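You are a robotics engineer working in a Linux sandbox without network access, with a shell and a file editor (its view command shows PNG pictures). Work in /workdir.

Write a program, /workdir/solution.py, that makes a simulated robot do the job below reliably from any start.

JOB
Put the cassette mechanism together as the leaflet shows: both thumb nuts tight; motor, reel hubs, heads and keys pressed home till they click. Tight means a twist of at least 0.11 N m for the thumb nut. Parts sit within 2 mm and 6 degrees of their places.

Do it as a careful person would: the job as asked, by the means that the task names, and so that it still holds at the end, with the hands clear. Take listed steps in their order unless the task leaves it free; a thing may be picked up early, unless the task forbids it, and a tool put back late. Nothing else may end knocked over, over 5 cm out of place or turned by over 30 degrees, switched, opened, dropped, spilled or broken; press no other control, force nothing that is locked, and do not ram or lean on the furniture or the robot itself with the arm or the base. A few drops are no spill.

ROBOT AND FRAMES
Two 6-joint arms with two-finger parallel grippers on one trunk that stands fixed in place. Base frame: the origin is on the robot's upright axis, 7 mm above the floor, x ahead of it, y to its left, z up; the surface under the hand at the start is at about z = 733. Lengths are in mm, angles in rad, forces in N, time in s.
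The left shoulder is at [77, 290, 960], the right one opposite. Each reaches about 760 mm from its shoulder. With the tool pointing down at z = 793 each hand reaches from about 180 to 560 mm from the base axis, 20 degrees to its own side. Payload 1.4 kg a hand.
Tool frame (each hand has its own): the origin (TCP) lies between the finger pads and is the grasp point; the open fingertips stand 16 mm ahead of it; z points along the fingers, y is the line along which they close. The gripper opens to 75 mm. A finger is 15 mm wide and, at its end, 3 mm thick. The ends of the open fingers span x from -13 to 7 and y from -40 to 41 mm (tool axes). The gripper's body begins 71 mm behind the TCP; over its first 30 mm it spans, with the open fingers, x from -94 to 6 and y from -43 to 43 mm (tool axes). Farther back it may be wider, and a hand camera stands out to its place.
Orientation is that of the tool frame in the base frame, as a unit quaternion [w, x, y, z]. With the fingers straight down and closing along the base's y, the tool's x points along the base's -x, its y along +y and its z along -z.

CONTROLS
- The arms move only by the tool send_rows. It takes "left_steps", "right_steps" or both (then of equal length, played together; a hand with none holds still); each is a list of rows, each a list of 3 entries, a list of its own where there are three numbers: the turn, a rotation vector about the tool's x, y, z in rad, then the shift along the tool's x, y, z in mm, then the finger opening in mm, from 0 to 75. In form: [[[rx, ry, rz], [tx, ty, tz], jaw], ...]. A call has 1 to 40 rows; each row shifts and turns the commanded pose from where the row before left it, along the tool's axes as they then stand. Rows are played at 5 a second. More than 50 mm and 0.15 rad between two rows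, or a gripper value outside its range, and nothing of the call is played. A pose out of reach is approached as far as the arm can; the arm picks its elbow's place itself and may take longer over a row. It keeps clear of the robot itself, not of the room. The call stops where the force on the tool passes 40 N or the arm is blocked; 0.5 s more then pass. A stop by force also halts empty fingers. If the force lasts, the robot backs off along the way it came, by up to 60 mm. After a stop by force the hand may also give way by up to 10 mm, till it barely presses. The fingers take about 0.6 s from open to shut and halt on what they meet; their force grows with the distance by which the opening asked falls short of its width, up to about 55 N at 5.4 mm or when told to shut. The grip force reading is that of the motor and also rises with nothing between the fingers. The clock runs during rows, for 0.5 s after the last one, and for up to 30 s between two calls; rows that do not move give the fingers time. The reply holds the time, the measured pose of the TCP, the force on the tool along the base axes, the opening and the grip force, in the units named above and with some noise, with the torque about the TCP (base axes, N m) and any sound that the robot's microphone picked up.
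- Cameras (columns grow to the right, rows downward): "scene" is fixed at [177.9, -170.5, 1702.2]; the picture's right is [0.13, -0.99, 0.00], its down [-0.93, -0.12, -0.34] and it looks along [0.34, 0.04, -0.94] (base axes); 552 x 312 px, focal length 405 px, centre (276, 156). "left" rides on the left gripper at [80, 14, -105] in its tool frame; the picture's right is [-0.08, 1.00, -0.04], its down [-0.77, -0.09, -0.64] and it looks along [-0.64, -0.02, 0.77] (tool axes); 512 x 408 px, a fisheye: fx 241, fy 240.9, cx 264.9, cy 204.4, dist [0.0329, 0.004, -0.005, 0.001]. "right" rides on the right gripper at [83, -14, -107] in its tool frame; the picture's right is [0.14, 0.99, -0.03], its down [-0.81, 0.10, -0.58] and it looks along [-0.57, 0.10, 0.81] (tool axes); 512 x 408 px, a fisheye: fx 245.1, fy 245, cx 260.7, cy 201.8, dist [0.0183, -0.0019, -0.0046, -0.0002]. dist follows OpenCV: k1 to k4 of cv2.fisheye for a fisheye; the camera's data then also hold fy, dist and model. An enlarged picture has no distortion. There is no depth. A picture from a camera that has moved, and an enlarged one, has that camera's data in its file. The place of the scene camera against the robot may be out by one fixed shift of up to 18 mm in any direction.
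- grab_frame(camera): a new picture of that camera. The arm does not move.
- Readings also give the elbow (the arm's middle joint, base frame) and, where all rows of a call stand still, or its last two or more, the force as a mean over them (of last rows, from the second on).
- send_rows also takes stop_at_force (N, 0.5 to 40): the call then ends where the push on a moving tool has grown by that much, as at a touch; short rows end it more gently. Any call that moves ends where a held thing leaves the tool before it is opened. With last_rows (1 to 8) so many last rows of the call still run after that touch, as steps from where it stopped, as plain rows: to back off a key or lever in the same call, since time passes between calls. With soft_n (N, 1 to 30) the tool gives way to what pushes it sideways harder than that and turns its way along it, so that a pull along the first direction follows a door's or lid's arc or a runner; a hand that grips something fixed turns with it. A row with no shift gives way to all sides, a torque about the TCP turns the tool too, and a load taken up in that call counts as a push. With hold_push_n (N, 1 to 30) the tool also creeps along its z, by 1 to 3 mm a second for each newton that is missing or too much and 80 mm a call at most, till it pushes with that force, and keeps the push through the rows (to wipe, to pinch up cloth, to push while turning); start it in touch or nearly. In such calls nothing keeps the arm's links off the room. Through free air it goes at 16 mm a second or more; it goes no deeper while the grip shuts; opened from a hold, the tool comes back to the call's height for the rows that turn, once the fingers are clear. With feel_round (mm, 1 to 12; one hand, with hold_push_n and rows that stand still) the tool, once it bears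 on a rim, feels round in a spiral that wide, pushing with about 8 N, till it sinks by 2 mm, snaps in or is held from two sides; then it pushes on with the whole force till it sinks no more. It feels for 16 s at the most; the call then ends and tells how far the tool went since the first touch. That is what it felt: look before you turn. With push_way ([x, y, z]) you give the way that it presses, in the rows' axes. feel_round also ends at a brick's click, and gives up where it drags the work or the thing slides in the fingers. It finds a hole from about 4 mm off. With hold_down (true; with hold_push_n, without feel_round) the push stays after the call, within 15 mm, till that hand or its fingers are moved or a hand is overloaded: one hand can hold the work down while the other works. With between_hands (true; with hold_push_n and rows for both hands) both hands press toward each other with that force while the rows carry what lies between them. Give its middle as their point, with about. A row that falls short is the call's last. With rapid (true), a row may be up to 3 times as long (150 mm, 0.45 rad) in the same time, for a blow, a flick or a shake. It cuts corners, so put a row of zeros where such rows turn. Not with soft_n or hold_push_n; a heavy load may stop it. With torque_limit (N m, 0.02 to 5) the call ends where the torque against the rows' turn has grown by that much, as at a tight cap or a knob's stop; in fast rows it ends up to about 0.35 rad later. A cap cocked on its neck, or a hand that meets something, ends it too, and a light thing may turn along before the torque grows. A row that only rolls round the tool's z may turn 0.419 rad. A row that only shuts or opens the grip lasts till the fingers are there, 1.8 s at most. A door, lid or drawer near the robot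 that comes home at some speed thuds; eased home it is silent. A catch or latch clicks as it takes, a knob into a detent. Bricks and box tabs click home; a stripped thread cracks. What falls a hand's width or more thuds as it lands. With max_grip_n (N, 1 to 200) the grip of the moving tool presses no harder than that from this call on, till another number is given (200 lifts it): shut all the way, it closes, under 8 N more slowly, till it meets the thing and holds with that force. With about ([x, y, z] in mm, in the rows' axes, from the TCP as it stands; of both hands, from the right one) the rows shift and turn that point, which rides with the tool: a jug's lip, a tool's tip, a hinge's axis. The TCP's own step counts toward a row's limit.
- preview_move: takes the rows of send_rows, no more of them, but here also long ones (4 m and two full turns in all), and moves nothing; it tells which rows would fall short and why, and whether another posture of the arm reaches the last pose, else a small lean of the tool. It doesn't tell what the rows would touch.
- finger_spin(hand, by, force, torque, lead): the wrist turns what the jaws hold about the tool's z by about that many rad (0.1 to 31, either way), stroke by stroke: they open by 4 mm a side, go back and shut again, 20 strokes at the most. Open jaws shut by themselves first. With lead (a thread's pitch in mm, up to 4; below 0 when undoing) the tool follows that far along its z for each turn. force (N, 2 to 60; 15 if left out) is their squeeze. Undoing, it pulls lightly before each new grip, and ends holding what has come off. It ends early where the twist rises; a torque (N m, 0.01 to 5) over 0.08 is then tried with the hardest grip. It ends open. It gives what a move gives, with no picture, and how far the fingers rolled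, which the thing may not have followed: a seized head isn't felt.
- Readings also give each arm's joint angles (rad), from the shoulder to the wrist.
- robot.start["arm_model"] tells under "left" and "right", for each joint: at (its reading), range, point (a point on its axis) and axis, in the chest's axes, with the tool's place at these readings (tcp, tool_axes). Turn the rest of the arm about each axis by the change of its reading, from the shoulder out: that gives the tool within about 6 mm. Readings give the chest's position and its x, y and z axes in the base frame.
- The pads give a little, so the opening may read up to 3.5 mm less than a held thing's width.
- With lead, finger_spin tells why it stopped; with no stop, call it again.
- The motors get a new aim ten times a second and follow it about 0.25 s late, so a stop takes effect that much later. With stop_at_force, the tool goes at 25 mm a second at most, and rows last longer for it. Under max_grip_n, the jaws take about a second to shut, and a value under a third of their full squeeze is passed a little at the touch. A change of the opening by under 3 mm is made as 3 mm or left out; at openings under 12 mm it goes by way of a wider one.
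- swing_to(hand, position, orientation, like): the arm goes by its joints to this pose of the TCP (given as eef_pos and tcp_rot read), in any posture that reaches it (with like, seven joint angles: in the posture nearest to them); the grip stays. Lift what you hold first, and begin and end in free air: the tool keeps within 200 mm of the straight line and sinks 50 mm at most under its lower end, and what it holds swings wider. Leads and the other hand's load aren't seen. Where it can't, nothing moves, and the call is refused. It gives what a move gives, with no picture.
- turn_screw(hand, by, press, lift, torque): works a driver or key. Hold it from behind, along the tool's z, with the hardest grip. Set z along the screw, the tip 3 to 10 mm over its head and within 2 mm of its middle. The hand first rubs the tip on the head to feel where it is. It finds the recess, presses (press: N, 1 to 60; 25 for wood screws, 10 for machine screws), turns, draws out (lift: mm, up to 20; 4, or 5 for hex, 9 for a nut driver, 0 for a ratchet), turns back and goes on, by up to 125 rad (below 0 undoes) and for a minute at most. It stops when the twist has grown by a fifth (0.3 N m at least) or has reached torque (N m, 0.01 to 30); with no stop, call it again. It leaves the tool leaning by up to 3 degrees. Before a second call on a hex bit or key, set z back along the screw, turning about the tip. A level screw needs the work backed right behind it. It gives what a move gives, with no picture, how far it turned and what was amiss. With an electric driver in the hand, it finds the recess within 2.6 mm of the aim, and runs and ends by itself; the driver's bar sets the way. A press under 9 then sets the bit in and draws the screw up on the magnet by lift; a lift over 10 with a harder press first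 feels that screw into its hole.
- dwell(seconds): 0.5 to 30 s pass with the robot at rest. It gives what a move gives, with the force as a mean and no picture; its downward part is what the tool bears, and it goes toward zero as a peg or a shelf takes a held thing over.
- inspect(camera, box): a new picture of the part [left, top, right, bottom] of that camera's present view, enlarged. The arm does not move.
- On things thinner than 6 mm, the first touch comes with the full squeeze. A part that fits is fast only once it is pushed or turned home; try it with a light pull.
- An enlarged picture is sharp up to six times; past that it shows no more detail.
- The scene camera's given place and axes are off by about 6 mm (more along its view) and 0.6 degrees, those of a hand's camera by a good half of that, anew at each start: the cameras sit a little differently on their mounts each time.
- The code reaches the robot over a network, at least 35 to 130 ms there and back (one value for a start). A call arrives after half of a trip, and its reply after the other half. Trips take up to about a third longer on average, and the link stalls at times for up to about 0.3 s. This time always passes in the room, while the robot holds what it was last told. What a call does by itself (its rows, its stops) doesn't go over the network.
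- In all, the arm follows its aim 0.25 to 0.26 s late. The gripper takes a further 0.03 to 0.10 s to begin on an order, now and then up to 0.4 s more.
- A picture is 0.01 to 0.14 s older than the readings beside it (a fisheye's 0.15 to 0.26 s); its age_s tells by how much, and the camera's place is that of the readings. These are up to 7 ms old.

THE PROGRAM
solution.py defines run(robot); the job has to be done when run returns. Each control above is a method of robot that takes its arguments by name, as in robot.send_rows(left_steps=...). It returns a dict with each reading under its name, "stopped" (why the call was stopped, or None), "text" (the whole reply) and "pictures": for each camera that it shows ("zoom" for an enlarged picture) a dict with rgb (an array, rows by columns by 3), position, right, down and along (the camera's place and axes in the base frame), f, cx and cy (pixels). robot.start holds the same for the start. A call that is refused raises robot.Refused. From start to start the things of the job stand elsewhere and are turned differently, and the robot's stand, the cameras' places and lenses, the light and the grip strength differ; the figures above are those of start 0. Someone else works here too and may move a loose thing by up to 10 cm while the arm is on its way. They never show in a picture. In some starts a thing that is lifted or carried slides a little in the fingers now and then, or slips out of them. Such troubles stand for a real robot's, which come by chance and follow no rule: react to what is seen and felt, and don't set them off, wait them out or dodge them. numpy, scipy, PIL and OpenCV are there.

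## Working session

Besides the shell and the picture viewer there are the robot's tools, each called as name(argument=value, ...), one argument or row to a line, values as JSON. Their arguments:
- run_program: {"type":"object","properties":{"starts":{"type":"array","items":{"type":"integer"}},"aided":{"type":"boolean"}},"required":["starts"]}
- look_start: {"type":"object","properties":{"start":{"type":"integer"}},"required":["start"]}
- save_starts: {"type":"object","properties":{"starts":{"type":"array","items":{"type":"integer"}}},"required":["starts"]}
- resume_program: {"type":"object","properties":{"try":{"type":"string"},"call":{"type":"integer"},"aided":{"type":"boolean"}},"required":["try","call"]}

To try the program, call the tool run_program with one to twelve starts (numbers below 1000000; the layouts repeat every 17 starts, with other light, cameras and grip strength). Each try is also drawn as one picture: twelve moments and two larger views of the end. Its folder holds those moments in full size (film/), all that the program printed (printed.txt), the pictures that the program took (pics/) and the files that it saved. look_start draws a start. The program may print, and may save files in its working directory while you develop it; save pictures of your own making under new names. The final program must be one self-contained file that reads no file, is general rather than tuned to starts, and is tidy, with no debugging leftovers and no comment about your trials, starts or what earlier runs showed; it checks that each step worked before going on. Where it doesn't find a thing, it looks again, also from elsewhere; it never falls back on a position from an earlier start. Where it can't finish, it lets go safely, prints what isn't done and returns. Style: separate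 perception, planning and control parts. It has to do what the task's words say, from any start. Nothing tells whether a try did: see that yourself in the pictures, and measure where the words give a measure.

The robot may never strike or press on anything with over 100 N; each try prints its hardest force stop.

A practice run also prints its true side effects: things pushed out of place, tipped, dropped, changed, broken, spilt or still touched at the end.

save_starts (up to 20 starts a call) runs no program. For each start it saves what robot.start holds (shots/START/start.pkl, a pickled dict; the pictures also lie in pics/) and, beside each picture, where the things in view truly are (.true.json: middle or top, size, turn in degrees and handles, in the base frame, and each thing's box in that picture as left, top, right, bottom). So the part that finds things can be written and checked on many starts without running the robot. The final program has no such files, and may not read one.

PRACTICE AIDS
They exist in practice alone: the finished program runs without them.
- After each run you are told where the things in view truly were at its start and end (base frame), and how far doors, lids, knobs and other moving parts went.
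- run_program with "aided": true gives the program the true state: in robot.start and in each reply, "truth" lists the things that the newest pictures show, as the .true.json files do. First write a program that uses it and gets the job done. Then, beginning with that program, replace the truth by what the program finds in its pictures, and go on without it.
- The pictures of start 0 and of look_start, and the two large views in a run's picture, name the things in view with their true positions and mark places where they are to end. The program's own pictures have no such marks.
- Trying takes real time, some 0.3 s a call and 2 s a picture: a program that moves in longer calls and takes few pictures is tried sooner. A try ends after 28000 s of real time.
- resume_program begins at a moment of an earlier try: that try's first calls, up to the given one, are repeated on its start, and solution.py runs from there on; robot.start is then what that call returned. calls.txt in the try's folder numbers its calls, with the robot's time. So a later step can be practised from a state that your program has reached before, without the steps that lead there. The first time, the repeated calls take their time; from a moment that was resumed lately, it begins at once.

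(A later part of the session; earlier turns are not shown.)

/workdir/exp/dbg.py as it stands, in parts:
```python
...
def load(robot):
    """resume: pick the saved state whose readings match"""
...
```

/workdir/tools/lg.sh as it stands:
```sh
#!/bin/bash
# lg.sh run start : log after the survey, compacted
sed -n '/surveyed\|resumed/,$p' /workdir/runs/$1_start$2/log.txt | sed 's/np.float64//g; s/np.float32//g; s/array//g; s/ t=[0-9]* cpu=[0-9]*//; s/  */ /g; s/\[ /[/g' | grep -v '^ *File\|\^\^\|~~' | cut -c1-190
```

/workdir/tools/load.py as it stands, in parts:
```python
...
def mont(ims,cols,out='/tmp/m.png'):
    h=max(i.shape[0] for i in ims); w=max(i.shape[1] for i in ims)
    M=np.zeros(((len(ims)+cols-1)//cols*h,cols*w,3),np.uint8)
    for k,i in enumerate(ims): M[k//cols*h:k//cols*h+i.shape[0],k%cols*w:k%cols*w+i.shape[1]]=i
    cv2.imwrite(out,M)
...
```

run_program(
  starts=[1,2,5,7,10,11,13,14],
  aided=true,
)

```text
start 1: the program ran to its end; ended at 804 s after 349 calls; force stops 0; side effects: cd plate is still touched; picture: runs/022_start1/film.png
truly, at the start (base frame, mm): flywheel middle [563.0, 264.0, 751.0], turned 54.0 degrees; idler gear middle [306.0, -59.0, 760.0], turned 56.0 degrees; cam gear middle [432.0, 110.0, 760.0], turned -47.0 degrees; reel gear middle [464.0, 198.0, 760.0], turned -90.0 degrees; reel gear middle [341.0, 250.0, 760.0], turned -73.0 degrees; deck plate middle [334.0, 138.0, 767.0], turned 91.0 degrees; pinch roller middle [420.0, -382.0, 759.0], turned 83.0 degrees; drive motor middle [240.0, -17.0, 759.0], turned 71.0 degrees; thumb nut middle [255.0, -310.0, 759.0], turned 0.0 degrees; reel hub middle [364.0, 29.0, 760.0], turned 28.0 degrees; thumb nut middle [292.0, -288.0, 759.0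], turned 166.0 degrees; reel hub middle [544.0, -173.0, 752.0], turned -22.0 degrees; play head middle [321.0, 3.0, 759.0], turned -162.0 degrees; erase head middle [357.0, -269.0, 758.0], turned -109.0 degrees; record key cap middle [256.0, -426.0, 758.0], turned -63.0 degrees; play key cap middle [506.0, -467.0, 751.0], turned 113.0 degrees
truly, at the end (base frame, mm): flywheel middle [563.0, 264.0, 751.0], turned 54.0 degrees; idler gear middle [306.0, -59.0, 760.0], turned 56.0 degrees; cam gear middle [432.0, 110.0, 760.0], turned -47.0 degrees; reel gear middle [464.0, 198.0, 760.0], turned -90.0 degrees; reel gear middle [341.0, 250.0, 760.0], turned -73.0 degrees; deck plate middle [442.0, -71.0, 779.0], turned -95.0 degrees; pinch roller middle [420.0, -382.0, 759.0], turned 83.0 degrees; drive motor middle [240.0, -17.0, 759.0], turned 71.0 degrees; thumb nut middle [255.0, -310.0, 759.0], turned 0.0 degrees; reel hub middle [364.0, 29.0, 760.0], turned 28.0 degrees; thumb nut middle [457.0, -23.0, 781.0], turned 169.0 degrees; reel hub middle [544.0, -173.0, 752.0], turned -22.0 degrees; play head middle [321.0, 3.0, 759.0], turned -162.0 degrees; erase head middle [357.0, -269.0, 758.0], turned -108.0 degrees; record key cap middle [256.0, -428.0, 757.0], turned -72.0 degrees; play key cap middle [506.0, -467.0, 751.0], turned 113.0 degrees

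start 2: the program ran to its end; ended at 507 s after 283 calls; force stops 0; side effects: the hand isn't clear of cd roller; picture: runs/022_start2/film.png
truly, at the start (base frame, mm): flywheel middle [333.0, -33.0, 753.0], turned 58.0 degrees; idler gear middle [478.0, 299.0, 753.0], turned -18.0 degrees; cam gear middle [426.0, 377.0, 753.0], turned -168.0 degrees; reel gear middle [308.0, 342.0, 753.0], turned 23.0 degrees; reel gear middle [465.0, 176.0, 753.0], turned -111.0 degrees; deck plate middle [319.0, 239.0, 761.0], turned 100.0 degrees; pinch roller middle [273.0, 7.0, 743.0], turned -54.0 degrees; drive motor middle [304.0, 75.0, 760.0], turned 91.0 degrees; reel hub middle [350.0, -276.0, 754.0], turned 4.0 degrees; thumb nut middle [295.0, -146.0, 744.0], turned -103.0 degrees; reel hub middle [601.0, -247.0, 754.0], turned -19.0 degrees; play head middle [331.0, -337.0, 744.0], turned -87.0 degrees; erase head middle [419.0, -149.0, 751.0], turned 80.0 degrees; record key cap middle [591.0, -58.0, 749.0], turned -21.0 degrees; wind key cap middle [307.0, -217.0, 748.0], turned -76.0 degrees; play key cap middle [298.0, 151.0, 753.0], turned -35.0 degrees
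truly, at the end (base frame, mm): flywheel middle [333.0, -33.0, 753.0], turned 58.0 degrees; idler gear middle [478.0, 299.0, 753.0], turned -18.0 degrees; cam gear middle [426.0, 377.0, 753.0], turned -168.0 degrees; reel gear middle [475.0, 44.0, 760.0], turned -88.0 degrees; reel gear middle [470.0, 84.0, 760.0], turned 109.0 degrees; deck plate middle [319.0, 239.0, 761.0], turned 100.0 degrees; pinch roller middle [428.0, 30.0, 767.0], turned 102.0 degrees; drive motor middle [304.0, 75.0, 760.0], turned 91.0 degrees; thumb nut middle [614.0, -307.0, 744.0], turned -7.0 degrees; reel hub middle [470.0, 84.0, 776.0], turned 98.0 degrees; thumb nut middle [295.0, -146.0, 744.0], turned -103.0 degrees; reel hub middle [475.0, 44.0, 776.0], turned 9.0 degrees; play head middle [331.0, -337.0, 744.0], turned -87.0 degrees; erase head middle [419.0, -149.0, 751.0], turned 80.0 degrees; record key cap middle [591.0, -59.0, 749.0], turned -20.0 degrees; wind key cap middle [307.0, -217.0, 748.0], turned -76.0 degrees

start 5: the program ran to its end; ended at 605 s after 289 calls; force stops 0; side effects: none; picture: runs/022_start5/film.png
truly, at the start (base frame, mm): flywheel middle [377.0, -111.0, 752.0], turned -129.0 degrees; idler gear middle [498.0, 63.0, 752.0], turned 157.0 degrees; cam gear middle [527.0, 219.0, 750.0], turned -83.0 degrees; reel gear middle [334.0, 377.0, 752.0], turned 120.0 degrees; reel gear middle [426.0, 275.0, 752.0], turned 176.0 degrees; deck plate middle [284.0, 264.0, 761.0], turned 92.0 degrees; pinch roller middle [506.0, -282.0, 751.0], turned -79.0 degrees; drive motor middle [506.0, 410.0, 751.0], turned -64.0 degrees; thumb nut middle [271.0, 353.0, 752.0], turned -143.0 degrees; reel hub middle [301.0, -72.0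, 753.0], turned 167.0 degrees; thumb nut middle [488.0, -86.0, 752.0], turned 68.0 degrees; reel hub middle [366.0, 173.0, 753.0], turned 64.0 degrees; play head middle [368.0, -285.0, 752.0], turned 121.0 degrees; record key cap middle [260.0, 36.0, 753.0], turned 143.0 degrees; wind key cap middle [339.0, -221.0, 753.0], turned 171.0 degrees; play key cap middle [235.0, 169.0, 753.0], turned -175.0 degrees
truly, at the end (base frame, mm): flywheel middle [377.0, -111.0, 752.0], turned -129.0 degrees; idler gear middle [498.0, 63.0, 752.0], turned 157.0 degrees; cam gear middle [528.0, 219.0, 750.0], turned -83.0 degrees; reel gear middle [334.0, 378.0, 752.0], turned 120.0 degrees; reel gear middle [426.0, 275.0, 752.0], turned 176.0 degrees; deck plate middle [430.0, 61.0, 773.0], turned -88.0 degrees; pinch roller middle [506.0, -282.0, 751.0], turned -79.0 degrees; drive motor middle [506.0, 410.0, 751.0], turned -64.0 degrees; thumb nut middle [441.0, 114.0, 775.0], turned -26.0 degrees; reel hub middle [301.0, -71.0, 753.0], turned 167.0 degrees; thumb nut middle [488.0, -86.0, 752.0], turned 68.0 degrees; reel hub middle [367.0, 173.0, 753.0], turned 64.0 degrees; play head middle [368.0, -284.0, 752.0], turned 121.0 degrees; erase head middle [551.0, -242.0, 742.0], turned 178.0 degrees; record key cap middle [260.0, 36.0, 753.0], turned 143.0 degrees; wind key cap middle [339.0, -221.0, 753.0], turned 171.0 degrees

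start 7: the program ran to its end; ended at 449 s after 267 calls; force stops 0; side effects: none; picture: runs/022_start7/film.png
truly, at the start (base frame, mm): flywheel middle [533.0, 248.0, 745.0], turned 111.0 degrees; idler gear middle [375.0, -352.0, 746.0], turned -46.0 degrees; cam gear middle [537.0, 76.0, 746.0], turned -21.0 degrees; reel gear middle [253.0, 47.0, 743.0], turned 98.0 degrees; reel gear middle [235.0, 183.0, 738.0], turned 58.0 degrees; deck plate middle [313.0, 177.0, 754.0], turned 100.0 degrees; pinch roller middle [260.0, -123.0, 737.0], turned 159.0 degrees; drive motor middle [249.0, -20.0, 745.0], turned 154.0 degrees; thumb nut middle [270.0, -278.0, 738.0], turned 2.0 degrees; reel hub middle [368.0, 92.0, 747.0], turned -65.0 degrees; thumb nut middle [302.0, -170.0, 746.0], turned -48.0 degrees; reel hub middle [303.0, -136.0, 747.0], turned 80.0 degrees; play head middle [550.0, -373.0, 746.0], turned 119.0 degrees; erase head middle [418.0, -301.0, 745.0], turned -107.0 degrees; record key cap middle [313.0, -3.0, 747.0], turned 17.0 degrees; wind key cap middle [303.0, -400.0, 744.0], turned 33.0 degrees
truly, at the end (base frame, mm): flywheel middle [533.0, 248.0, 745.0], turned 110.0 degrees; idler gear middle [375.0, -352.0, 746.0], turned -46.0 degrees; cam gear middle [537.0, 76.0, 746.0], turned -21.0 degrees; reel gear middle [253.0, 47.0, 743.0], turned 98.0 degrees; reel gear middle [235.0, 183.0, 738.0], turned 58.0 degrees; deck plate middle [313.0, 177.0, 754.0], turned 100.0 degrees; pinch roller middle [413.0, -57.0, 760.0], turned 100.0 degrees; drive motor middle [249.0, -20.0, 745.0], turned 154.0 degrees; thumb nut middle [270.0, -278.0, 738.0], turned 2.0 degrees; reel hub middle [368.0, 92.0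, 747.0], turned -65.0 degrees; thumb nut middle [302.0, -170.0, 746.0], turned -48.0 degrees; reel hub middle [303.0, -136.0, 747.0], turned 80.0 degrees; erase head middle [418.0, -302.0, 745.0], turned -107.0 degrees; record key cap middle [376.0, 12.0, 757.0], turned 94.0 degrees; wind key cap middle [378.0, -14.0, 757.0], turned -86.0 degrees; play key cap middle [380.0, -40.0, 757.0], turned -86.0 degrees

start 10: the program ran to its end; ended at 801 s after 395 calls; force stops 0; side effects: cd play head is still touched; picture: runs/022_start10/film.png
truly, at the start (base frame, mm): flywheel middle [509.0, 312.0, 754.0], turned -11.0 degrees; idler gear middle [380.0, 60.0, 754.0], turned 155.0 degrees; cam gear middle [535.0, 99.0, 754.0], turned -83.0 degrees; reel gear middle [421.0, 324.0, 754.0], turned -108.0 degrees; reel gear middle [530.0, 183.0, 754.0], turned -146.0 degrees; deck plate middle [404.0, 227.0, 762.0], turned -99.0 degrees; pinch roller middle [411.0, -379.0, 745.0], turned 114.0 degrees; drive motor middle [620.0, 280.0, 762.0], turned -96.0 degrees; thumb nut middle [418.0, -223.0, 754.0], turned 116.0 degrees; reel hub middle [545.0, -261.0, 755.0], turned 80.0 degrees; thumb nut middle [307.0, -214.0, 754.0], turned -6.0 degrees; reel hub middle [569.0, -207.0, 755.0], turned 92.0 degrees; play head middle [500.0, -399.0, 745.0], turned -35.0 degrees; erase head middle [502.0, -212.0, 753.0], turned -147.0 degrees; record key cap middle [304.0, -1.0, 753.0], turned -152.0 degrees; wind key cap middle [535.0, -170.0, 755.0], turned 47.0 degrees
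truly, at the end (base frame, mm): flywheel middle [509.0, 312.0, 754.0], turned -11.0 degrees; idler gear middle [380.0, 60.0, 754.0], turned 155.0 degrees; cam gear middle [535.0, 99.0, 754.0], turned -83.0 degrees; reel gear middle [421.0, 324.0, 754.0], turned -108.0 degrees; reel gear middle [530.0, 183.0, 754.0], turned -146.0 degrees; deck plate middle [404.0, 227.0, 762.0], turned -99.0 degrees; pinch roller middle [411.0, -379.0, 745.0], turned 114.0 degrees; drive motor middle [620.0, 280.0, 762.0], turned -96.0 degrees; thumb nut middle [418.0, -223.0, 754.0], turned 116.0 degrees; reel hub middle [545.0, -262.0, 755.0], turned 80.0 degrees; thumb nut middle [307.0, -215.0, 754.0], turned -6.0 degrees; reel hub middle [569.0, -207.0, 755.0], turned 92.0 degrees; play head middle [457.0, 8.0, 772.0], turned -101.0 degrees; erase head middle [464.0, 37.0, 767.0], turned -98.0 degrees; record key cap middle [297.0, 7.0, 750.0], turned -163.0 degrees; wind key cap middle [535.0, -170.0, 755.0], turned 47.0 degrees

start 11: the program ran to its end; ended at 802 s after 436 calls; force stops 0; side effects: cd play head is still touched; picture: runs/022_start11/film.png
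truly, at the start (base frame, mm): flywheel middle [471.0, 287.0, 747.0], turned 137.0 degrees; idler gear middle [504.0, 389.0, 739.0], turned -155.0 degrees; cam gear middle [205.0, 10.0, 739.0], turned 32.0 degrees; reel gear middle [463.0, 152.0, 747.0], turned -58.0 degrees; reel gear middle [323.0, 396.0, 739.0], turned -178.0 degrees; deck plate middle [282.0, 244.0, 755.0], turned 76.0 degrees; pinch roller middle [516.0, -308.0, 738.0], turned -68.0 degrees; drive motor middle [268.0, 337.0, 755.0], turned -2.0 degrees; thumb nut middle [351.0, -82.0, 747.0], turned -73.0 degrees; reel hub middle [265.0, -340.0, 740.0], turned 120.0 degrees; thumb nut middle [215.0, -174.0, 738.0], turned -105.0 degrees; reel hub middle [519.0, -77.0, 740.0], turned 107.0 degrees; play head middle [514.0, -264.0, 747.0], turned -75.0 degrees; erase head middle [240.0, -102.0, 746.0], turned -84.0 degrees; record key cap middle [487.0, 84.0, 748.0], turned 34.0 degrees; wind key cap middle [253.0, -260.0, 748.0], turned -143.0 degrees
truly, at the end (base frame, mm): flywheel middle [471.0, 287.0, 747.0], turned 137.0 degrees; idler gear middle [504.0, 389.0, 739.0], turned -155.0 degrees; cam gear middle [205.0, 10.0, 739.0], turned 32.0 degrees; reel gear middle [463.0, 152.0, 747.0], turned -58.0 degrees; reel gear middle [323.0, 396.0, 739.0], turned -178.0 degrees; deck plate middle [282.0, 244.0, 755.0], turned 76.0 degrees; drive motor middle [267.0, 337.0, 755.0], turned -2.0 degrees; thumb nut middle [351.0, -82.0, 747.0], turned -73.0 degrees; reel hub middle [265.0, -340.0, 740.0], turned 120.0 degrees; thumb nut middle [215.0, -174.0, 738.0], turned -105.0 degrees; play head middle [365.0, 47.0, 765.0], turned -89.0 degrees; erase head middle [363.0, 77.0, 761.0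], turned -90.0 degrees; record key cap middle [486.0, 84.0, 748.0], turned 34.0 degrees; wind key cap middle [253.0, -260.0, 748.0], turned -143.0 degrees; play key cap middle [273.0, 106.0, 748.0], turned 3.0 degrees; stop key cap middle [353.0, -172.0, 748.0], turned -148.0 degrees

start 13: the program ran to its end; ended at 802 s after 566 calls; force stops 0; side effects: cd roller is still touched; picture: runs/022_start13/film.png
truly, at the start (base frame, mm): flywheel middle [529.0, 85.0, 748.0], turned -7.0 degrees; idler gear middle [345.0, -406.0, 748.0], turned 94.0 degrees; cam gear middle [504.0, 223.0, 748.0], turned 68.0 degrees; reel gear middle [387.0, 239.0, 748.0], turned -17.0 degrees; reel gear middle [541.0, -79.0, 748.0], turned -174.0 degrees; deck plate middle [351.0, 140.0, 755.0], turned 81.0 degrees; pinch roller middle [201.0, -356.0, 738.0], turned -60.0 degrees; drive motor middle [448.0, -246.0, 755.0], turned 70.0 degrees; thumb nut middle [430.0, -310.0, 747.0], turned 14.0 degrees; reel hub middle [399.0, -356.0, 748.0], turned -19.0 degrees; thumb nut middle [401.0, -461.0, 739.0], turned -180.0 degrees; reel hub middle [498.0, 134.0, 748.0], turned 99.0 degrees; play head middle [296.0, -357.0, 747.0], turned -2.0 degrees; erase head middle [517.0, -406.0, 738.0], turned 40.0 degrees; record key cap middle [263.0, 1.0, 744.0], turned -10.0 degrees; play key cap middle [447.0, -461.0, 739.0], turned -5.0 degrees
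truly, at the end (base frame, mm): flywheel middle [529.0, 84.0, 748.0], turned -7.0 degrees; idler gear middle [345.0, -407.0, 748.0], turned 94.0 degrees; cam gear middle [504.0, 223.0, 748.0], turned 68.0 degrees; reel gear middle [387.0, 239.0, 748.0], turned -17.0 degrees; reel gear middle [541.0, -79.0, 748.0], turned -174.0 degrees; deck plate middle [351.0, 140.0, 755.0], turned 81.0 degrees; pinch roller middle [403.0, -100.0, 772.0], turned 85.0 degrees; drive motor middle [448.0, -246.0, 755.0], turned 70.0 degrees; thumb nut middle [430.0, -310.0, 747.0], turned 14.0 degrees; reel hub middle [399.0, -357.0, 748.0], turned -19.0 degrees; thumb nut middle [401.0, -461.0, 739.0], turned -180.0 degrees; reel hub middle [498.0, 134.0, 748.0], turned 99.0 degrees; play head middle [296.0, -357.0, 747.0], turned -2.0 degrees; record key cap middle [383.0, -26.0, 758.0], turned -99.0 degrees; play key cap middle [379.0, -52.0, 758.0], turned -98.0 degrees; wind key cap middle [375.0, -78.0, 758.0], turned -99.0 degrees

start 14: the program crashed; ended at 114 s after 59 calls; force stops 0; side effects: none; picture: runs/022_start14/film.png
truly, at the start (base frame, mm): flywheel middle [537.0, 138.0, 752.0], turned -104.0 degrees; idler gear middle [442.0, -374.0, 752.0], turned 12.0 degrees; cam gear middle [323.0, 227.0, 752.0], turned 89.0 degrees; reel gear middle [529.0, 13.0, 752.0], turned 173.0 degrees; reel gear middle [577.0, 214.0, 752.0], turned 164.0 degrees; deck plate middle [366.0, 194.0, 760.0], turned 74.0 degrees; pinch roller middle [236.0, -225.0, 751.0], turned -22.0 degrees; drive motor middle [275.0, -62.0, 760.0], turned 104.0 degrees; thumb nut middle [466.0, 211.0, 751.0], turned 68.0 degrees; reel hub middle [496.0, -110.0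, 753.0], turned -108.0 degrees; thumb nut middle [205.0, -227.0, 751.0], turned -132.0 degrees; reel hub middle [292.0, -287.0, 753.0], turned -50.0 degrees; play head middle [306.0, -254.0, 751.0], turned -26.0 degrees; erase head middle [270.0, 3.0, 750.0], turned -179.0 degrees; record key cap middle [328.0, -161.0, 752.0], turned 170.0 degrees; wind key cap middle [307.0, -365.0, 752.0], turned -173.0 degrees
truly, at the end (base frame, mm): flywheel middle [537.0, 138.0, 752.0], turned -104.0 degrees; idler gear middle [442.0, -374.0, 752.0], turned 12.0 degrees; cam gear middle [323.0, 227.0, 752.0], turned 89.0 degrees; reel gear middle [529.0, 13.0, 752.0], turned 173.0 degrees; reel gear middle [577.0, 214.0, 752.0], turned 164.0 degrees; deck plate middle [366.0, 194.0, 760.0], turned 74.0 degrees; pinch roller middle [236.0, -225.0, 751.0], turned -22.0 degrees; drive motor middle [275.0, -62.0, 760.0], turned 104.0 degrees; thumb nut middle [466.0, 211.0, 751.0], turned 68.0 degrees; reel hub middle [496.0, -110.0, 753.0], turned -108.0 degrees; thumb nut middle [205.0, -227.0, 751.0], turned -132.0 degrees; reel hub middle [292.0, -287.0, 753.0], turned -50.0 degrees; play head middle [306.0, -254.0, 751.0], turned -26.0 degrees; erase head middle [270.0, 3.0, 750.0], turned -179.0 degrees; record key cap middle [328.0, -161.0, 752.0], turned 170.0 degrees; wind key cap middle [307.0, -365.0, 752.0], turned -173.0 degrees
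Traceback (most recent call last):
  File "solution.py", line 2388, in run
    S,order=begin(robot); A=Assembly(S)
            ~~~~~^^^^^^^
  File "solution.py", line 2382, in begin
    order=S.read_leaflet(); say(order); SEATS[:]=seats(order,S.bench.scale); names=[s.kind for s in SEATS]
  File "solution.py", line 1810, in read_leaflet
    raise Setback("the leaflet wasn't found")
<run_path>.Setback: the leaflet wasn't found
```

```bash
cd /workdir; tools/lg.sh 022 1 | grep -v 'desc\|fingers' | head -70; echo; tools/lg.sh 022 5 | grep -v 'desc\|fingers' | tail -n +8 | head -80
```

```text
#96 surveyed; missing Counter()
#97 ===== 6 deck plate
#97 PLAN deck plate [330.55 140.31 763.99] ('right', (4.5), (14.5), 'cost', (9.6), 'tilt', 10, ([331.86, -348.41, 753.59]))
#100 lying 0.81 [-1. 1.8 0.9] [1. 0. -0.]
#102 lying 0.78 [0.4 -0.4 0.4] [-0. -0. -0.]
#105 lying 0.79 [-0.1 0.1 -0.1] [-0. 0. -0.]
#108 held 0.75 [-0.3 -0.1 -0.4] [0. 0. 0.]
#111 sink [0.7 -0.1 -4.1] F [-1.2 -0.5 4.2]
#116 spot [336. -353. 758.] deck plate 0.86 up [-0.01 -0.01 1. ] (([0.89, -0.92, 1.68]), 0)
#116 PLAN deck plate [331.8 -349.36 754.91] ('right', (4.5), (14.5), 'cost', (1.7), 'tilt', 1, None)
#119 lying 0.89 [0.7 0.8 0.7] [0. 0. -0.]
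#121 lying 0.89 [0.1 0.2 -0.2] [0. 0. 0.]
#128 seat 0.72 ch [0.2 0.5 0.3] OFF [-1.14 -0.88 17.88] [0.2 0.1 0.4]
#131 sink [0.6 -0.2 -8.2] F [2.9 1.7 0.6]
#133 seat 0.74 ch [-0.5 0.3 -0.9] OFF [0.56 -0.27 3.77] [-0. -0.3 -0.2]
#138 lying 0.87 [-0.6 0.4 1.4] [1. -0. 0.]
#139 seat 0.74 ch [0.1 -0.6 -0.4] OFF [0.18 0.46 0.71] [1.4 -0.2 -0.3]
#139 CHECK proud 0.47 fast False truth [[441.0, -72.0, 779.0]]
#139 ===== 7 thumb nut
#139 PLAN thumb nut [291.33 -287.12 753.6 ] ('right', (18.1), (28.1), 'cost', (2.0), 'tilt', 0, None)
#142 lying 0.78 [-2.6 -1.7 0.5] [0. 0. -0.]
#144 lying 0.75 [0.2 0.1 -0.1] [0. 0. -0.]
#147 held 0.75 [0.3 -0.1 -0.4] [0. 0. -0.]
#151 seat 0.74 ch [-1. 0.7 -0.1] OFF [-1.03 0.34 17.27] [0.6 0.2 -0. ]
#153 sink [-0.1 0.2 -6.4] F [0.1 0.2 2. ]
#154 held 0.73 [0.1 0. 0. ] [-0. 1. 0.]
#155 seat 0.74 ch [-0.6 -0. 0.1] OFF [-0.23 0.31 4.05] [0.4 0.7 -0. ]
#160 lying 0.75 [0.8 -0.5 0.2] [0. -0. 0.]
#161 seat 0.74 ch [-0.7 -0.2 0.9] OFF [-0.84 0.48 2.93] [0.4 0.3 -0. ]
#161 CHECK proud 4.1 fast False truth [[255.0, -310.0, 759.0], [456.0, -23.0, 787.0]]
#165 lying 0.83 [-0.9 -0.9 -3.8] [-0. -0. 0.]
#167 lying 0.8 [0.1 -0.2 -0.4] [0. 0. -0.]
#169 lying 0.8 [0.1 0.1 0. ] [0. -0. -0.]
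#171 twist 0.006 F [2.7 -3.3 2.9] lag 0.61 z 13.6
#177 twist 0.047 F [1.7 -1.1 2.2] lag 0.54 z 15.0
#184 twist -0.009 F [-0.8 1. 0.8] lag 0.38 z 15.7
#191 twist 0.004 F [-2.2 3.1 -0.9] lag 0.13 z 15.7
#197 twist 0.021 F [-2.2 1.1 0.4] lag 0.4 z 16.2
#203 twist 0.05 F [-0.2 0.3 1.7] lag 0.63 z 12.6
#211 twist 0.036 F [1.9 -2. 1.8] lag 0.36 z 16.6
#217 twist 0.04 F [4. -2.7 1.4] lag 0.36 z 13.2
#225 twist 0.04 F [0.3 -1.1 1.3] lag 0.63 z 12.7
#231 twist -0.019 F [-0.3 1. 1.8] lag 0.55 z 15.5
#237 twist 0.028 F [1.1 -1.2 2.5] lag 0.66 z 13.8
#242 twist -0.024 F [2.8 -2.3 3.4] lag 0.9 z 15.0
#250 twist 0.004 F [-3. 1.4 -0.8] lag 0.49 z 12.3
#259 twist 0.035 F [1.9 -1.4 2.7] lag 0.48 z 13.8
#266 twist 0.109 F [2.2 -2. 0.9] lag 0.81 z 12.7
#273 lying 0.81 [0.5 -0. 5.5] [-0. 0. 0.]
#274 seat 0.85 ch [1. 0.3 -0.6] OFF [-0.44 -0.11 -0.57] [0.1 0. 0.3]
#274 CHECK proud -0.06 fast False truth [[255.0, -310.0, 759.0], [457.0, -22.0, 782.0]]
#277 lying 0.8 [-0.4 -1.1 0.9] [0. -0. -0.]
#280 lying 0.79 [-0.1 0.3 -0. ] [-0. -0. 0.]
#282 twist 0.057 F [-3.4 1.4 0.1] lag 0.44 z 17.7
#288 twist 0.122 F [-2.5 1.2 0.7] lag 1.15 z 17.3
#294 twist 0.104 F [-1.4 0.9 0. ] lag 1.11 z 17.5
#300 twist 0.18 F [-1.9 1.3 0. ] lag 1.67 z 17.3
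#308 twist 0.082 F [0.3 -0.9 2.6] lag 0.81 z 17.6
#313 twist 0.088 F [0.5 -1.6 3.3] lag 1.29 z 17.4
#319 twist 0.103 F [-1.6 2.5 1.2] lag 1.27 z 16.9
#325 twist 0.008 F [-1.1 -0.7 2.4] lag 0.56 z 17.0
#332 twist 0.015 F [-4.2 1.8 2.8] lag 0.82 z 17.1
#338 twist 0.048 F [-3.8 1.6 4.4] lag 0.82 z 17.0
#346 twist 0.053 F [0.5 -1.7 4. ] lag 0.4 z 16.7
#349 Traceback (most recent call last):
 try: A.fit(SEATS[k])
 self._fasten(part)
 handling.tighten(stroke)
 old=getattr(cls,name); setattr(cls,name,lambda *a,**k: f(old,*a,**k))
 self.go([*self.line(self.aim, top, 20), self.joints_for(top), *down])

#119 seat 0.76 ch [0.3 -0.2 -0.3] OFF [0.44 0.35 4.68] [0.1 -0.2 -0.1]
#124 lying 0.91 [1.4 0.2 0.3] [-1. 0. -0.]
#125 seat 0.75 ch [-1.6 -0.3 -0.5] OFF [0.24 -0.58 0.21] [1.4 0.1 -0.2]
#125 CHECK proud -0.11 fast False truth [[429.0, 60.0, 773.0]]
#125 ===== 7 thumb nut
#125 PLAN thumb nut [268.64 353.07 744.16] ('left', (19.0), (29.0), 'cost', (1.8), 'tilt', 1, None)
#128 lying 0.79 [-2.2 -0.5 0.1] [-0. -0. -0.]
#130 lying 0.75 [0.3 -0.1 -0.3] [-0. 0. -0.]
#137 seat 0.81 ch [0.4 -0.1 -0.7] OFF [-0.21 0.49 17.57] [-0.4 -0.6 -0.1]
#140 sink [0.3 0. -5.3] F [-0.8 1.2 -0.8]
#142 seat 0.79 ch [0.3 -0.2 0.3] OFF [0.15 0.15 3.96] [-0.4 0.1 0.1]
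#147 lying 0.76 [-1.4 -0.1 1.2] [-0. -0. -0.]
#148 seat 0.8 ch [-0.2 0.3 -0.5] OFF [-0.37 -0. 3.3 ] [-0.3 -0.2 0.1]
#148 CHECK proud 3.83 fast False truth [[440.0, 113.0, 780.0], [488.0, -86.0, 752.0]]
#151 lying 0.83 [-0.9 -0.7 -3. ] [-0. 0. 0.]
#154 lying 0.8 [-0. 0.1 0. ] [0. -0. -0.]
#156 lying 0.79 [-0.5 -0.1 0.1] [0. -0. -0.]
#158 twist 0.028 F [-1. 0.5 1.3] lag 0.33 z 15.7
#164 twist 0.009 F [-0.6 0.1 1. ] lag 0.63 z 16.3
#170 twist 0.001 F [0.8 0.7 2. ] lag 1.06 z 16.2
#176 twist 0.02 F [-0.4 -1.3 1.4] lag 0.66 z 15.7
#182 twist 0.007 F [-1.6 -0.3 0.3] lag 0.74 z 15.6
#187 twist 0.031 F [0.7 -1.5 1.7] lag 0.92 z 15.5
#192 twist 0.019 F [0.6 -1.8 3.3] lag 0.91 z 15.4
#197 twist 0.01 F [0.4 0.2 1.9] lag 0.92 z 14.7
#202 twist 0.02 F [1.2 -1.3 2.5] lag 0.92 z 15.7
#207 twist 0.019 F [-1.1 0.2 1. ] lag 1.08 z 15.1
#212 twist 0.049 F [1.2 -0.5 2.6] lag 0.93 z 14.7
#217 twist 0.03 F [-0.3 -0.5 1.7] lag 1.08 z 15.5
#222 twist 0.078 F [2. -1. 1.5] lag 1.41 z 13.9
 #227 REPLY stopped in row 16 (left hand): the held thing left the tool; the commanded pose is now the measured one ['stopped in row 16 (left hand): the held thing left the tool; the command
thumb nut: the left arm was stopped: stopped in row 16 (left hand): the held thing left the tool; the commanded pose is now the measured one
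#233 lying 0.78 [7.1 14.9 0.8] [-4. 2. 1.]
#235 lying 0.74 [0.2 -0.6 -0.3] [-0. -0. 0.]
 #237 REPLY stopped in row 14 (left hand): the held thing left the tool; the commanded pose is now the measured one ['stopped in row 14 (left hand): the held thing left the tool; the command
thumb nut: the left arm was stopped: stopped in row 14 (left hand): the held thing left the tool; the commanded pose is now the measured one
#243 lying 0.75 [8.5 12.8 -0.9] [-3. 3. -0.]
#246 lying 0.77 [-0.7 0.9 -0.4] [-0. 0. 0.]
#248 lying 0.74 [0.5 -0.6 0.4] [-0. 0. 0.]
#250 lying 0.77 [-0.7 -0.3 0.2] [0. -0. -0.]
 #252 REPLY stopped in row 10 (left hand): the held thing left the tool; the commanded pose is now the measured one ['stopped in row 10 (left hand): the held thing left the tool; the command
thumb nut: the left arm was stopped: stopped in row 10 (left hand): the held thing left the tool; the commanded pose is now the measured one
#258 lying 0.78 [5.5 10.8 -4.2] [-2. 1. 0.]
#261 lying 0.78 [-0.2 0.5 -0.1] [0. -0. -0.]
 #263 REPLY stopped in row 14 (left hand): the held thing left the tool; the commanded pose is now the measured one ['stopped in row 14 (left hand): the held thing left the tool; the command
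thumb nut: the left arm was stopped: stopped in row 14 (left hand): the held thing left the tool; the commanded pose is now the measured one
#269 lying 0.76 [13.6 6.6 -4.2] [-1. 3. 0.]
#271 lying 0.78 [-0.2 -0.4 -0.2] [-0. 0. 0.]
#273 lying 0.77 [0.1 0. 0.1] [0. -0. -0.]
#275 twist -0.026 F [1.8 -0.2 0.6] lag 0.26 z 19.4
#281 twist -0.044 F [-1.2 0.8 0. ] lag 0.47 z 17.4
 #286 REPLY stopped in row 12 (left hand): the held thing left the tool; the commanded pose is now the measured one ['stopped in row 12 (left hand): the held thing left the tool; the command
thumb nut: the left arm was stopped: stopped in row 12 (left hand): the held thing left the tool; the commanded pose is now the measured one
#289 Traceback (most recent call last):
 try: A.fit(SEATS[k])
 self._fasten(part)
 carry, stroke = plan_turning(station.room(part), part.kind, part.frame)
TypeError: cannot unpack non-iterable NoneType object
```

```bash
cd /workdir && tools/lg.sh 022 1 | sed -n '/^#169/,/^#203/p;/^#280/,/^#313/p' | cut -c1-100; echo; tools/lg.sh 022 5 | sed -n '/^#212/,/^#245/p' | cut -c1-100; ls runs/022_start5/ov | tail -22 | tr '\n' ' '; python3 - <<'E'
exec(open('/workdir/tools/load.py').read())
f=[glob.glob(f'/workdir/runs/022_start{s}/ov/{n:04d}*')[0] for s,n in [(5,156),(5,233),(5,235),(1,169),(1,273),(1,280)]]
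mont([cv2.resize(cv2.imread(x),(400,400)) for x in f],3)
E
```

```text
#169 lying 0.8 [0.1 0.1 0. ] [0. -0. -0.]
#170 fingers 0 -> 17.0 [0.3 -0.4 -2.9]
#171 twist 0.006 F [2.7 -3.3 2.9] lag 0.61 z 13.6
#173 fingers 28.1 -> 28.2 [0.1 0.8 0.8]
#175 desc [1. 0.9 -0.3] Fz 1.3
#176 fingers 0 -> 17.0 [-0.2 0.2 -1.8]
#177 twist 0.047 F [1.7 -1.1 2.2] lag 0.54 z 15.0
#179 fingers 28.1 -> 28.0 [-1.1 1. -1.6]
#181 desc [0.1 1.9 -2.6] Fz 1.0
#182 desc [1.5 0.2 1.1] Fz 0.4
#183 fingers 0 -> 17.0 [-0.3 0.9 -1.8]
#184 twist -0.009 F [-0.8 1. 0.8] lag 0.38 z 15.7
#186 fingers 28.1 -> 27.8 [-0.7 1.2 -1.1]
#188 desc [-0.8 2.3 -4. ] Fz -0.3
#189 desc [1.5 0.8 -0.3] Fz 1.0
#190 fingers 0 -> 16.5 [-0.3 0.3 0. ]
#191 twist 0.004 F [-2.2 3.1 -0.9] lag 0.13 z 15.7
#193 fingers 28.1 -> 28.2 [1. -0.7 0.9]
#195 desc [0.7 0.9 -0.3] Fz 0.1
#196 fingers 0 -> 17.0 [1.6 0.4 1.3]
#197 twist 0.021 F [-2.2 1.1 0.4] lag 0.4 z 16.2
#199 fingers 28.1 -> 28.0 [0.2 0.4 -0.1]
#201 desc [1.4 1.6 -0.4] Fz 1.1
#202 fingers 0 -> 17.0 [-0.2 -0.7 -2.6]
#203 twist 0.05 F [-0.2 0.3 1.7] lag 0.63 z 12.6
#280 lying 0.79 [-0.1 0.3 -0. ] [-0. -0. 0.]
#281 fingers 0 -> 17.2 [0.7 0.7 0.1]
#282 twist 0.057 F [-3.4 1.4 0.1] lag 0.44 z 17.7
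#284 fingers 28.1 -> 28.0 [-0.2 0.1 -0.1]
#286 desc [1.2 0.8 0.5] Fz 0.1
#287 fingers 0 -> 16.2 [0. 0. -0.7]
#288 twist 0.122 F [-2.5 1.2 0.7] lag 1.15 z 17.3
#290 fingers 28.1 -> 27.8 [0.4 -0.1 0.2]
#292 desc [0.3 1.8 -0. ] Fz 0.6
#293 fingers 0 -> 17.2 [1.2 -0.4 0. ]
#294 twist 0.104 F [-1.4 0.9 0. ] lag 1.11 z 17.5
#296 fingers 28.1 -> 27.8 [-1.9 1.5 0.1]
#298 desc [1.3 1.5 0.2] Fz 1.7
#299 fingers 0 -> 17.2 [0.2 -0.3 -0. ]
#300 twist 0.18 F [-1.9 1.3 0. ] lag 1.67 z 17.3
#302 fingers 28.1 -> 27.8 [-0.5 0.2 -0.4]
#304 desc [2.3 1.8 0.7] Fz 0.1
#305 desc [-1. 3.2 1. ] Fz 1.8
#306 desc [1.6 -0.6 0.4] Fz 1.9
#307 fingers 0 -> 17.2 [-0.9 0.2 0.6]
#308 twist 0.082 F [0.3 -0.9 2.6] lag 0.81 z 17.6
#310 fingers 28.1 -> 28.2 [0.4 -0. 0.4]
#312 fingers 0 -> 17.2 [-0. 0. -0.2]
#313 twist 0.088 F [0.5 -1.6 3.3] lag 1.29 z 17.4

#212 twist 0.049 F [1.2 -0.5 2.6] lag 0.93 z 14.7
#214 fingers 29.0 -> 29.0 [-1.6 -0.2 -0.6]
#216 fingers 0 -> 18.0 [0.4 2. -1.1]
#217 twist 0.03 F [-0.3 -0.5 1.7] lag 1.08 z 15.5
#219 fingers 29.0 -> 29.0 [-0. 0.1 -0.4]
#221 fingers 0 -> 18.0 [-0.1 0.5 -1. ]
#222 twist 0.078 F [2. -1. 1.5] lag 1.41 z 13.9
#224 fingers 29.0 -> 29.0 [-0.7 0.3 0.1]
#226 fingers 0 -> 17.2 [-0.3 -0. -0. ]
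 #227 REPLY stopped in row 16 (left hand): the held thing left the tool; the commanded pose is now t
thumb nut: the left arm was stopped: stopped in row 16 (left hand): the held thing left the tool; th
#229 fingers 23.5 -> 23.0 [-2.9 1.6 -0.2]
#233 lying 0.78 [7.1 14.9 0.8] [-4. 2. 1.]
#234 desc [-0.9 -0.2 0.3] Fz 0.6
#235 lying 0.74 [0.2 -0.6 -0.3] [-0. -0. 0.]
#236 fingers 0 -> 18.0 [0.6 -0.2 -1. ]
 #237 REPLY stopped in row 14 (left hand): the held thing left the tool; the commanded pose is now t
thumb nut: the left arm was stopped: stopped in row 14 (left hand): the held thing left the tool; th
#239 fingers 23.5 -> 23.0 [-0.6 0.2 0.2]
#243 lying 0.75 [8.5 12.8 -0.9] [-3. 3. -0.]
#244 desc [-0.6 0. -2.3] Fz 2.1
#245 desc [0.2 1.6 -0.8] Fz 0.2
0130_lying.jpg 0133_held.jpg 0136_held.jpg 0137_seat.jpg 0141_held.jpg 0142_seat.jpg 0147_lying.jpg 0148_seat.jpg 0151_lying.jpg 0154_lying.jpg 0156_lying.jpg 0233_lying.jpg 0235_lying.jpg 0243_lying.jpg 0246_lying.jpg 0248_lying.jpg 0250_lying.jpg 0258_lying.jpg 0261_lying.jpg 0269_lying.jpg 0271_lying.jpg 0273_lying.jpg 
```

View /tmp/m.png

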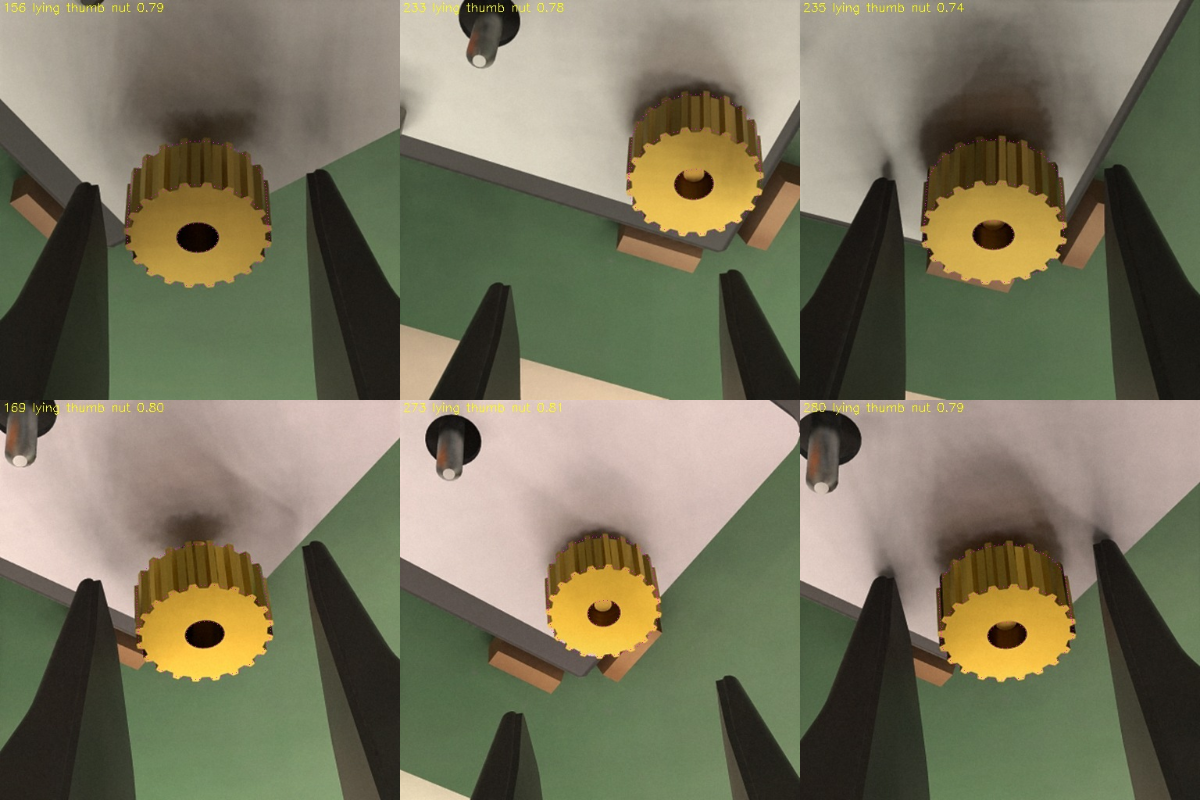

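```bash
cd /workdir && tools/lg.sh 022 2 | sed -n '/===== 9/,$p' | grep -v 'desc\|fingers\|lying' | cut -c1-120; echo; tools/lg.sh 022 7 | grep -v 'desc\|fingers\|lying' | cut -c1-120
```

```text
#174 ===== 9 reel hub
#174 PLAN reel hub [351.03 -274.86 747.09] ('right', (9.6), (19.6), 'cost', (3.1), 'tilt', 30, None)
#189 seat 0.78 ch [-0.9 0.2 -0.2] OFF [-1.13 -1.08 18.92] [-0.7 -0.5 0. ]
#191 sink [0.2 -0.2 -7.9] F [-2.3 -2.3 -0.1]
#193 seat 0.77 ch [0.4 -0. -0.2] OFF [0.46 -0.12 2.4 ] [-0.1 0.1 0.1]
#194 push 10.0 tool [466.08 80.04 787.85] F [1.3 2.9 6.4]
 #195 REPLY None ['heard: snap']
#201 seat 0.8 ch [-0.3 0.1 -0.3] OFF [0.46 -0.01 -0.21] [-0.2 -0. 0.1]
#201 CHECK proud -0.55 fast True truth [[470.0, 84.0, 776.0], [601.0, -247.0, 754.0]]
#201 ===== 10 reel hub
#203 tile 28
#204 spot [283. -3. 748.] pinch roller 0.91 up [-0.01 -0.01 1. ] (([2.09, 0.26, 2.29]), 0)
#206 tile 14
#207 spot [592. -67. 748.] record key 0.5 up [-0.1 0.49 0.87] (([0.86, 0.18, 0.86]), 32)
#208 spot [324. -337. 748.]
#209 spot [595. -44. 748.]
#210 spot [307. -155. 748.] thumb nut 0.77 up [-0. -0. 1.] (([0.22, -0.02, -2.88]), 0)
#211 spot [598. -314. 748.]
#212 spot [319. -233. 748.] wind key 0.68 up [-0.01 0.48 0.88] (([0.97, -0.28, 1.52]), 28)
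#214 tile 55
#215 spot [307. -160. 748.]
#217 tile 10
#220 tile 15
#221 spot [407. 370. 748.] cam gear 0.43 up [0.02 -0.01 -1. ] (([-1.22, 0.1 , -8.56]), 0)
#222 spot [473. 285. 748.] idler gear 0.83 up [-0. 0. 1.] (([-1.05, 0.44, -0.58]), 0)
#223 spot [236. 365. 748.]
#224 spot [261. 299. 748.]
#226 tile 47
#228 tile 3
#229 spot [594. -64. 748.]
#230 spot [599. -252. 748.] reel hub 0.7 up [-0. 0. 1.] (([2.71, -1.43, -3.56]), 0)
#230 PLAN reel hub [603.69 -248.41 743.43] ('right', (9.6), (19.6), 'cost', (3.1), 'tilt', 30, None)
#245 seat 0.8 ch [-0.2 0.1 0.3] OFF [0.54 -0.23 14.77] [0.1 -0.3 0. ]
#249 sink [0.3 0.5 -5. ] F [-0.2 0.3 1.1]
#251 seat 0.79 ch [0.1 0.4 -0.4] OFF [0.29 0.27 5.57] [0. -0.2 -0.1]
 #252 REPLY None ['heard: snap']
#258 seat 0.79 ch [-0.1 -0. -0.5] OFF [0.63 0.05 -0.15] [-0.2 -0.1 -0.3]
#258 CHECK proud -0.62 fast True truth [[470.0, 84.0, 776.0], [475.0, 44.0, 776.0]]
#258 ===== 13 pinch roller
#258 PLAN pinch roller [274.52 6.52 736.61] ('left', (13.1), (23.1), 'cost', (2.4), 'tilt', 11, None)
#269 held 0.79 [-0.4 -0.3 0. ] [0. 0. -0.]
#273 seat 0.79 ch [0.3 0.6 -0.1] OFF [-0.47 -0. 20.44] [0.1 0.4 0.1]
#275 sink [-0.1 0.1 -6.2] F [-0.1 1.2 1.4]
#277 seat 0.78 ch [-0.1 0.3 0. ] OFF [0.01 -0.21 5.57] [-0.1 -0.2 0. ]
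#283 seat 0.79 ch [-0.2 -0.6 0.5] OFF [0.01 -0.15 -0.05] [-0.1 0.7 0. ]
#283 CHECK proud -0.06 fast False truth [[428.0, 30.0, 767.0]]

#93 surveyed; missing Counter()
#94 ===== 14 stop key
#94 PLAN stop key [510.16 134.64 739.42] ('left', (20.6), (30.6), 'cost', (1.5), 'tilt', 10, None)
#104 held 0.92 [-0.2 0.1 -0.5] [-0. 0. -0.]
#108 seat 0.68 ch [-0.4 -0.1 1.1] OFF [-0.05 1.16 14.32] [-0. 0.2 0. ]
#110 sink [0.2 -0.1 -6. ] F [-0.9 0.5 0.5]
#112 seat 0.66 ch [0.1 0.2 -0.1] OFF [0.29 0.24 2.5 ] [0.4 -0.3 0.2]
#113 push 10.0 tool [379.13 -66.96 768.48] F [4.5 -4.1 7.4]
 #114 REPLY None ['heard: snap']
#120 seat 0.68 ch [0.2 0.3 0.1] OFF [0.03 0.02 0.64] [0.2 0.1 -0. ]
#120 CHECK proud 0.61 fast True truth []
#120 ===== 15 play key
#120 PLAN play key [321.89 -326.84 740.32] ('right', (18.8), (28.8), 'cost', (1.2), 'tilt', 0, None)
#133 seat 0.73 ch [-0.6 0.3 1.3] OFF [0.49 -0.53 15.09] [0.6 -0.1 0.1]
#136 sink [0.5 0.2 -5.4] F [-0.7 -0.6 0.7]
#138 seat 0.68 ch [-0.2 -0. 0.1] OFF [0.38 0.3 2.46] [-0.2 0.3 -0.1]
#139 push 10.0 tool [381.04 -41.23 766.92] F [1.3 1.5 6.2]
 #140 REPLY None ['heard: snap']
#146 seat 0.81 ch [-0.2 -0.5 -1.5] OFF [-0.22 0.07 1.1 ] [0.3 1.9 -0.5]
#146 CHECK proud 1.39 fast True truth []
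#146 ===== 16 wind key
#146 PLAN wind key [301.14 -399.27 737.73] ('right', (18.8), (28.8), 'cost', (1.7), 'tilt', 24, None)
wind key: the wind key isn't where it was
#158 spot [304. -401. 743.] wind key 0.59 up [0.01 -1. -0. ] (([-1.44, -1.38, -0.35]), 90)
#160 spot [304. -401. 743.] wind key 0.5 up [0.04 -1. 0.01] (([0.51, -2.28, 1.35]), 90)
#162 spot [304. -401. 743.] wind key 0.55 up [-0.03 1. 0.02] (([0.48, -3.82, 1.9 ]), 90)
#162 PLAN wind key [298.61 -400.12 740.66] ('right', (20.6), (30.6), 'cost', (11.5), 'tilt', 30, ([367.1 , -231.48, 738.
#172 held 0.94 [0.1 0.2 0.2] [-2. 0. -1.]
#175 sink [0.2 -0.4 -5. ] F [-3.5 1.5 6. ]
#180 spot [369. -235. 745.] wind key 0.84 up [0. -0.04 1. ] (([0.64, -1.53, -0.97]), 0)
#180 PLAN wind key [367.89 -235.66 739.46] ('right', (18.8), (28.8), 'cost', (4.3), 'tilt', 30, None)
#188 held 0.93 [-0. -0.1 0.4] [0. 1. -0.]
#191 held 0.94 [-0.1 0.1 -0.1] [-0. -1. -0.]
#192 seat 0.79 ch [-0.5 0.8 -1.2] OFF [-1.81 -0.72 16.26] [-0.1 -0.5 -0. ]
#194 sink [-0.9 0.9 -2.1] F [-1.8 -0.9 3.3]
#195 wiggle [1. -2.2 -1.2] F [-0.2 -0.7 3.5]
#197 seat 0.8 ch [1.7 0.6 -0.8] OFF [0.21 -0. 6.32] [0.5 0.4 0.2]
#198 push 10.0 tool [380.11 -22.65 772.39] F [0.2 -0.4 9.3]
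#199 push 14.0 tool [379.87 -23.45 771.13] F [4.2 1.6 9.3]
#200 push 18.0 tool [379.71 -25.46 768.78] F [0. 2.3 15.2]
#201 push 22.0 tool [379.16 -25.7 767.45] F [-0.8 1.5 15.9]
#202 push 26.0 tool [377.15 -27.35 764.13] F [0.7 2.5 21.3]
#203 push 30.0 tool [376.42 -27.87 762.26] F [0.9 3.5 25.1]
 #204 REPLY None ['heard: snap']
#210 seat 0.77 ch [-0.8 -0.7 2.5] OFF [-0.11 0.05 0.62] [0.2 0.9 0.4]
#210 CHECK proud 0.69 fast True truth [[379.0, -14.0, 757.0]]
#210 ===== 17 record key
#210 PLAN record key [312.8 -3.9 740.58] ('right', (18.8), (28.8), 'cost', (1.2), 'tilt', 10, None)
#228 held 0.83 [0.5 0. -0.6] [-0. -0. 0.]
#232 seat 0.79 ch [-0.2 0.3 0.9] OFF [0.7 -0.23 11.72] [0.5 -0.7 0.1]
#234 sink [0.1 -0.2 -0.2] F [-1.3 -0.1 3. ]
#235 wiggle [0.1 -2.6 -5.7] F [0. -0.3 1.1]
#237 seat 0.81 ch [1.8 0.3 -0.9] OFF [0.89 -0.35 2.05] [-0.4 -0.3 -0.2]
#238 push 10.0 tool [377.59 7.36 767.91] F [-0.6 0. 7.7]
 #239 REPLY None ['heard: snap']
#245 seat 0.83 ch [-1.1 -0.4 0.2] OFF [0.52 -0.05 1.11] [-0.1 -0.1 -0.3]
#245 CHECK proud 0.52 fast True truth [[376.0, 12.0, 757.0]]
#245 ===== 13 pinch roller
#245 PLAN pinch roller [259.2 -124.41 731.8 ] ('right', (13.1), (23.1), 'cost', (2.0), 'tilt', 10, None)
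#253 held 0.9 [-0.2 -0.1 -0.5] [0. -0. 0.]
#257 seat 0.71 ch [0. -0.1 1.1] OFF [-1.5 -0.85 18.68] [0.8 -0.8 -0.4]
#259 sink [-0.6 1. -5.5] F [-1. 0. 1.5]
#261 seat 0.74 ch [-0.8 -0.5 0.5] OFF [-0.17 -0.52 5.53] [-0.3 -0.2 0.1]
#267 seat 0.66 ch [-1.1 -1.5 0.1] OFF [-0.52 -0.83 0.07] [0.1 -0.9 0.1]
#267 CHECK proud 0.88 fast False truth [[413.0, -57.0, 760.0]]
```

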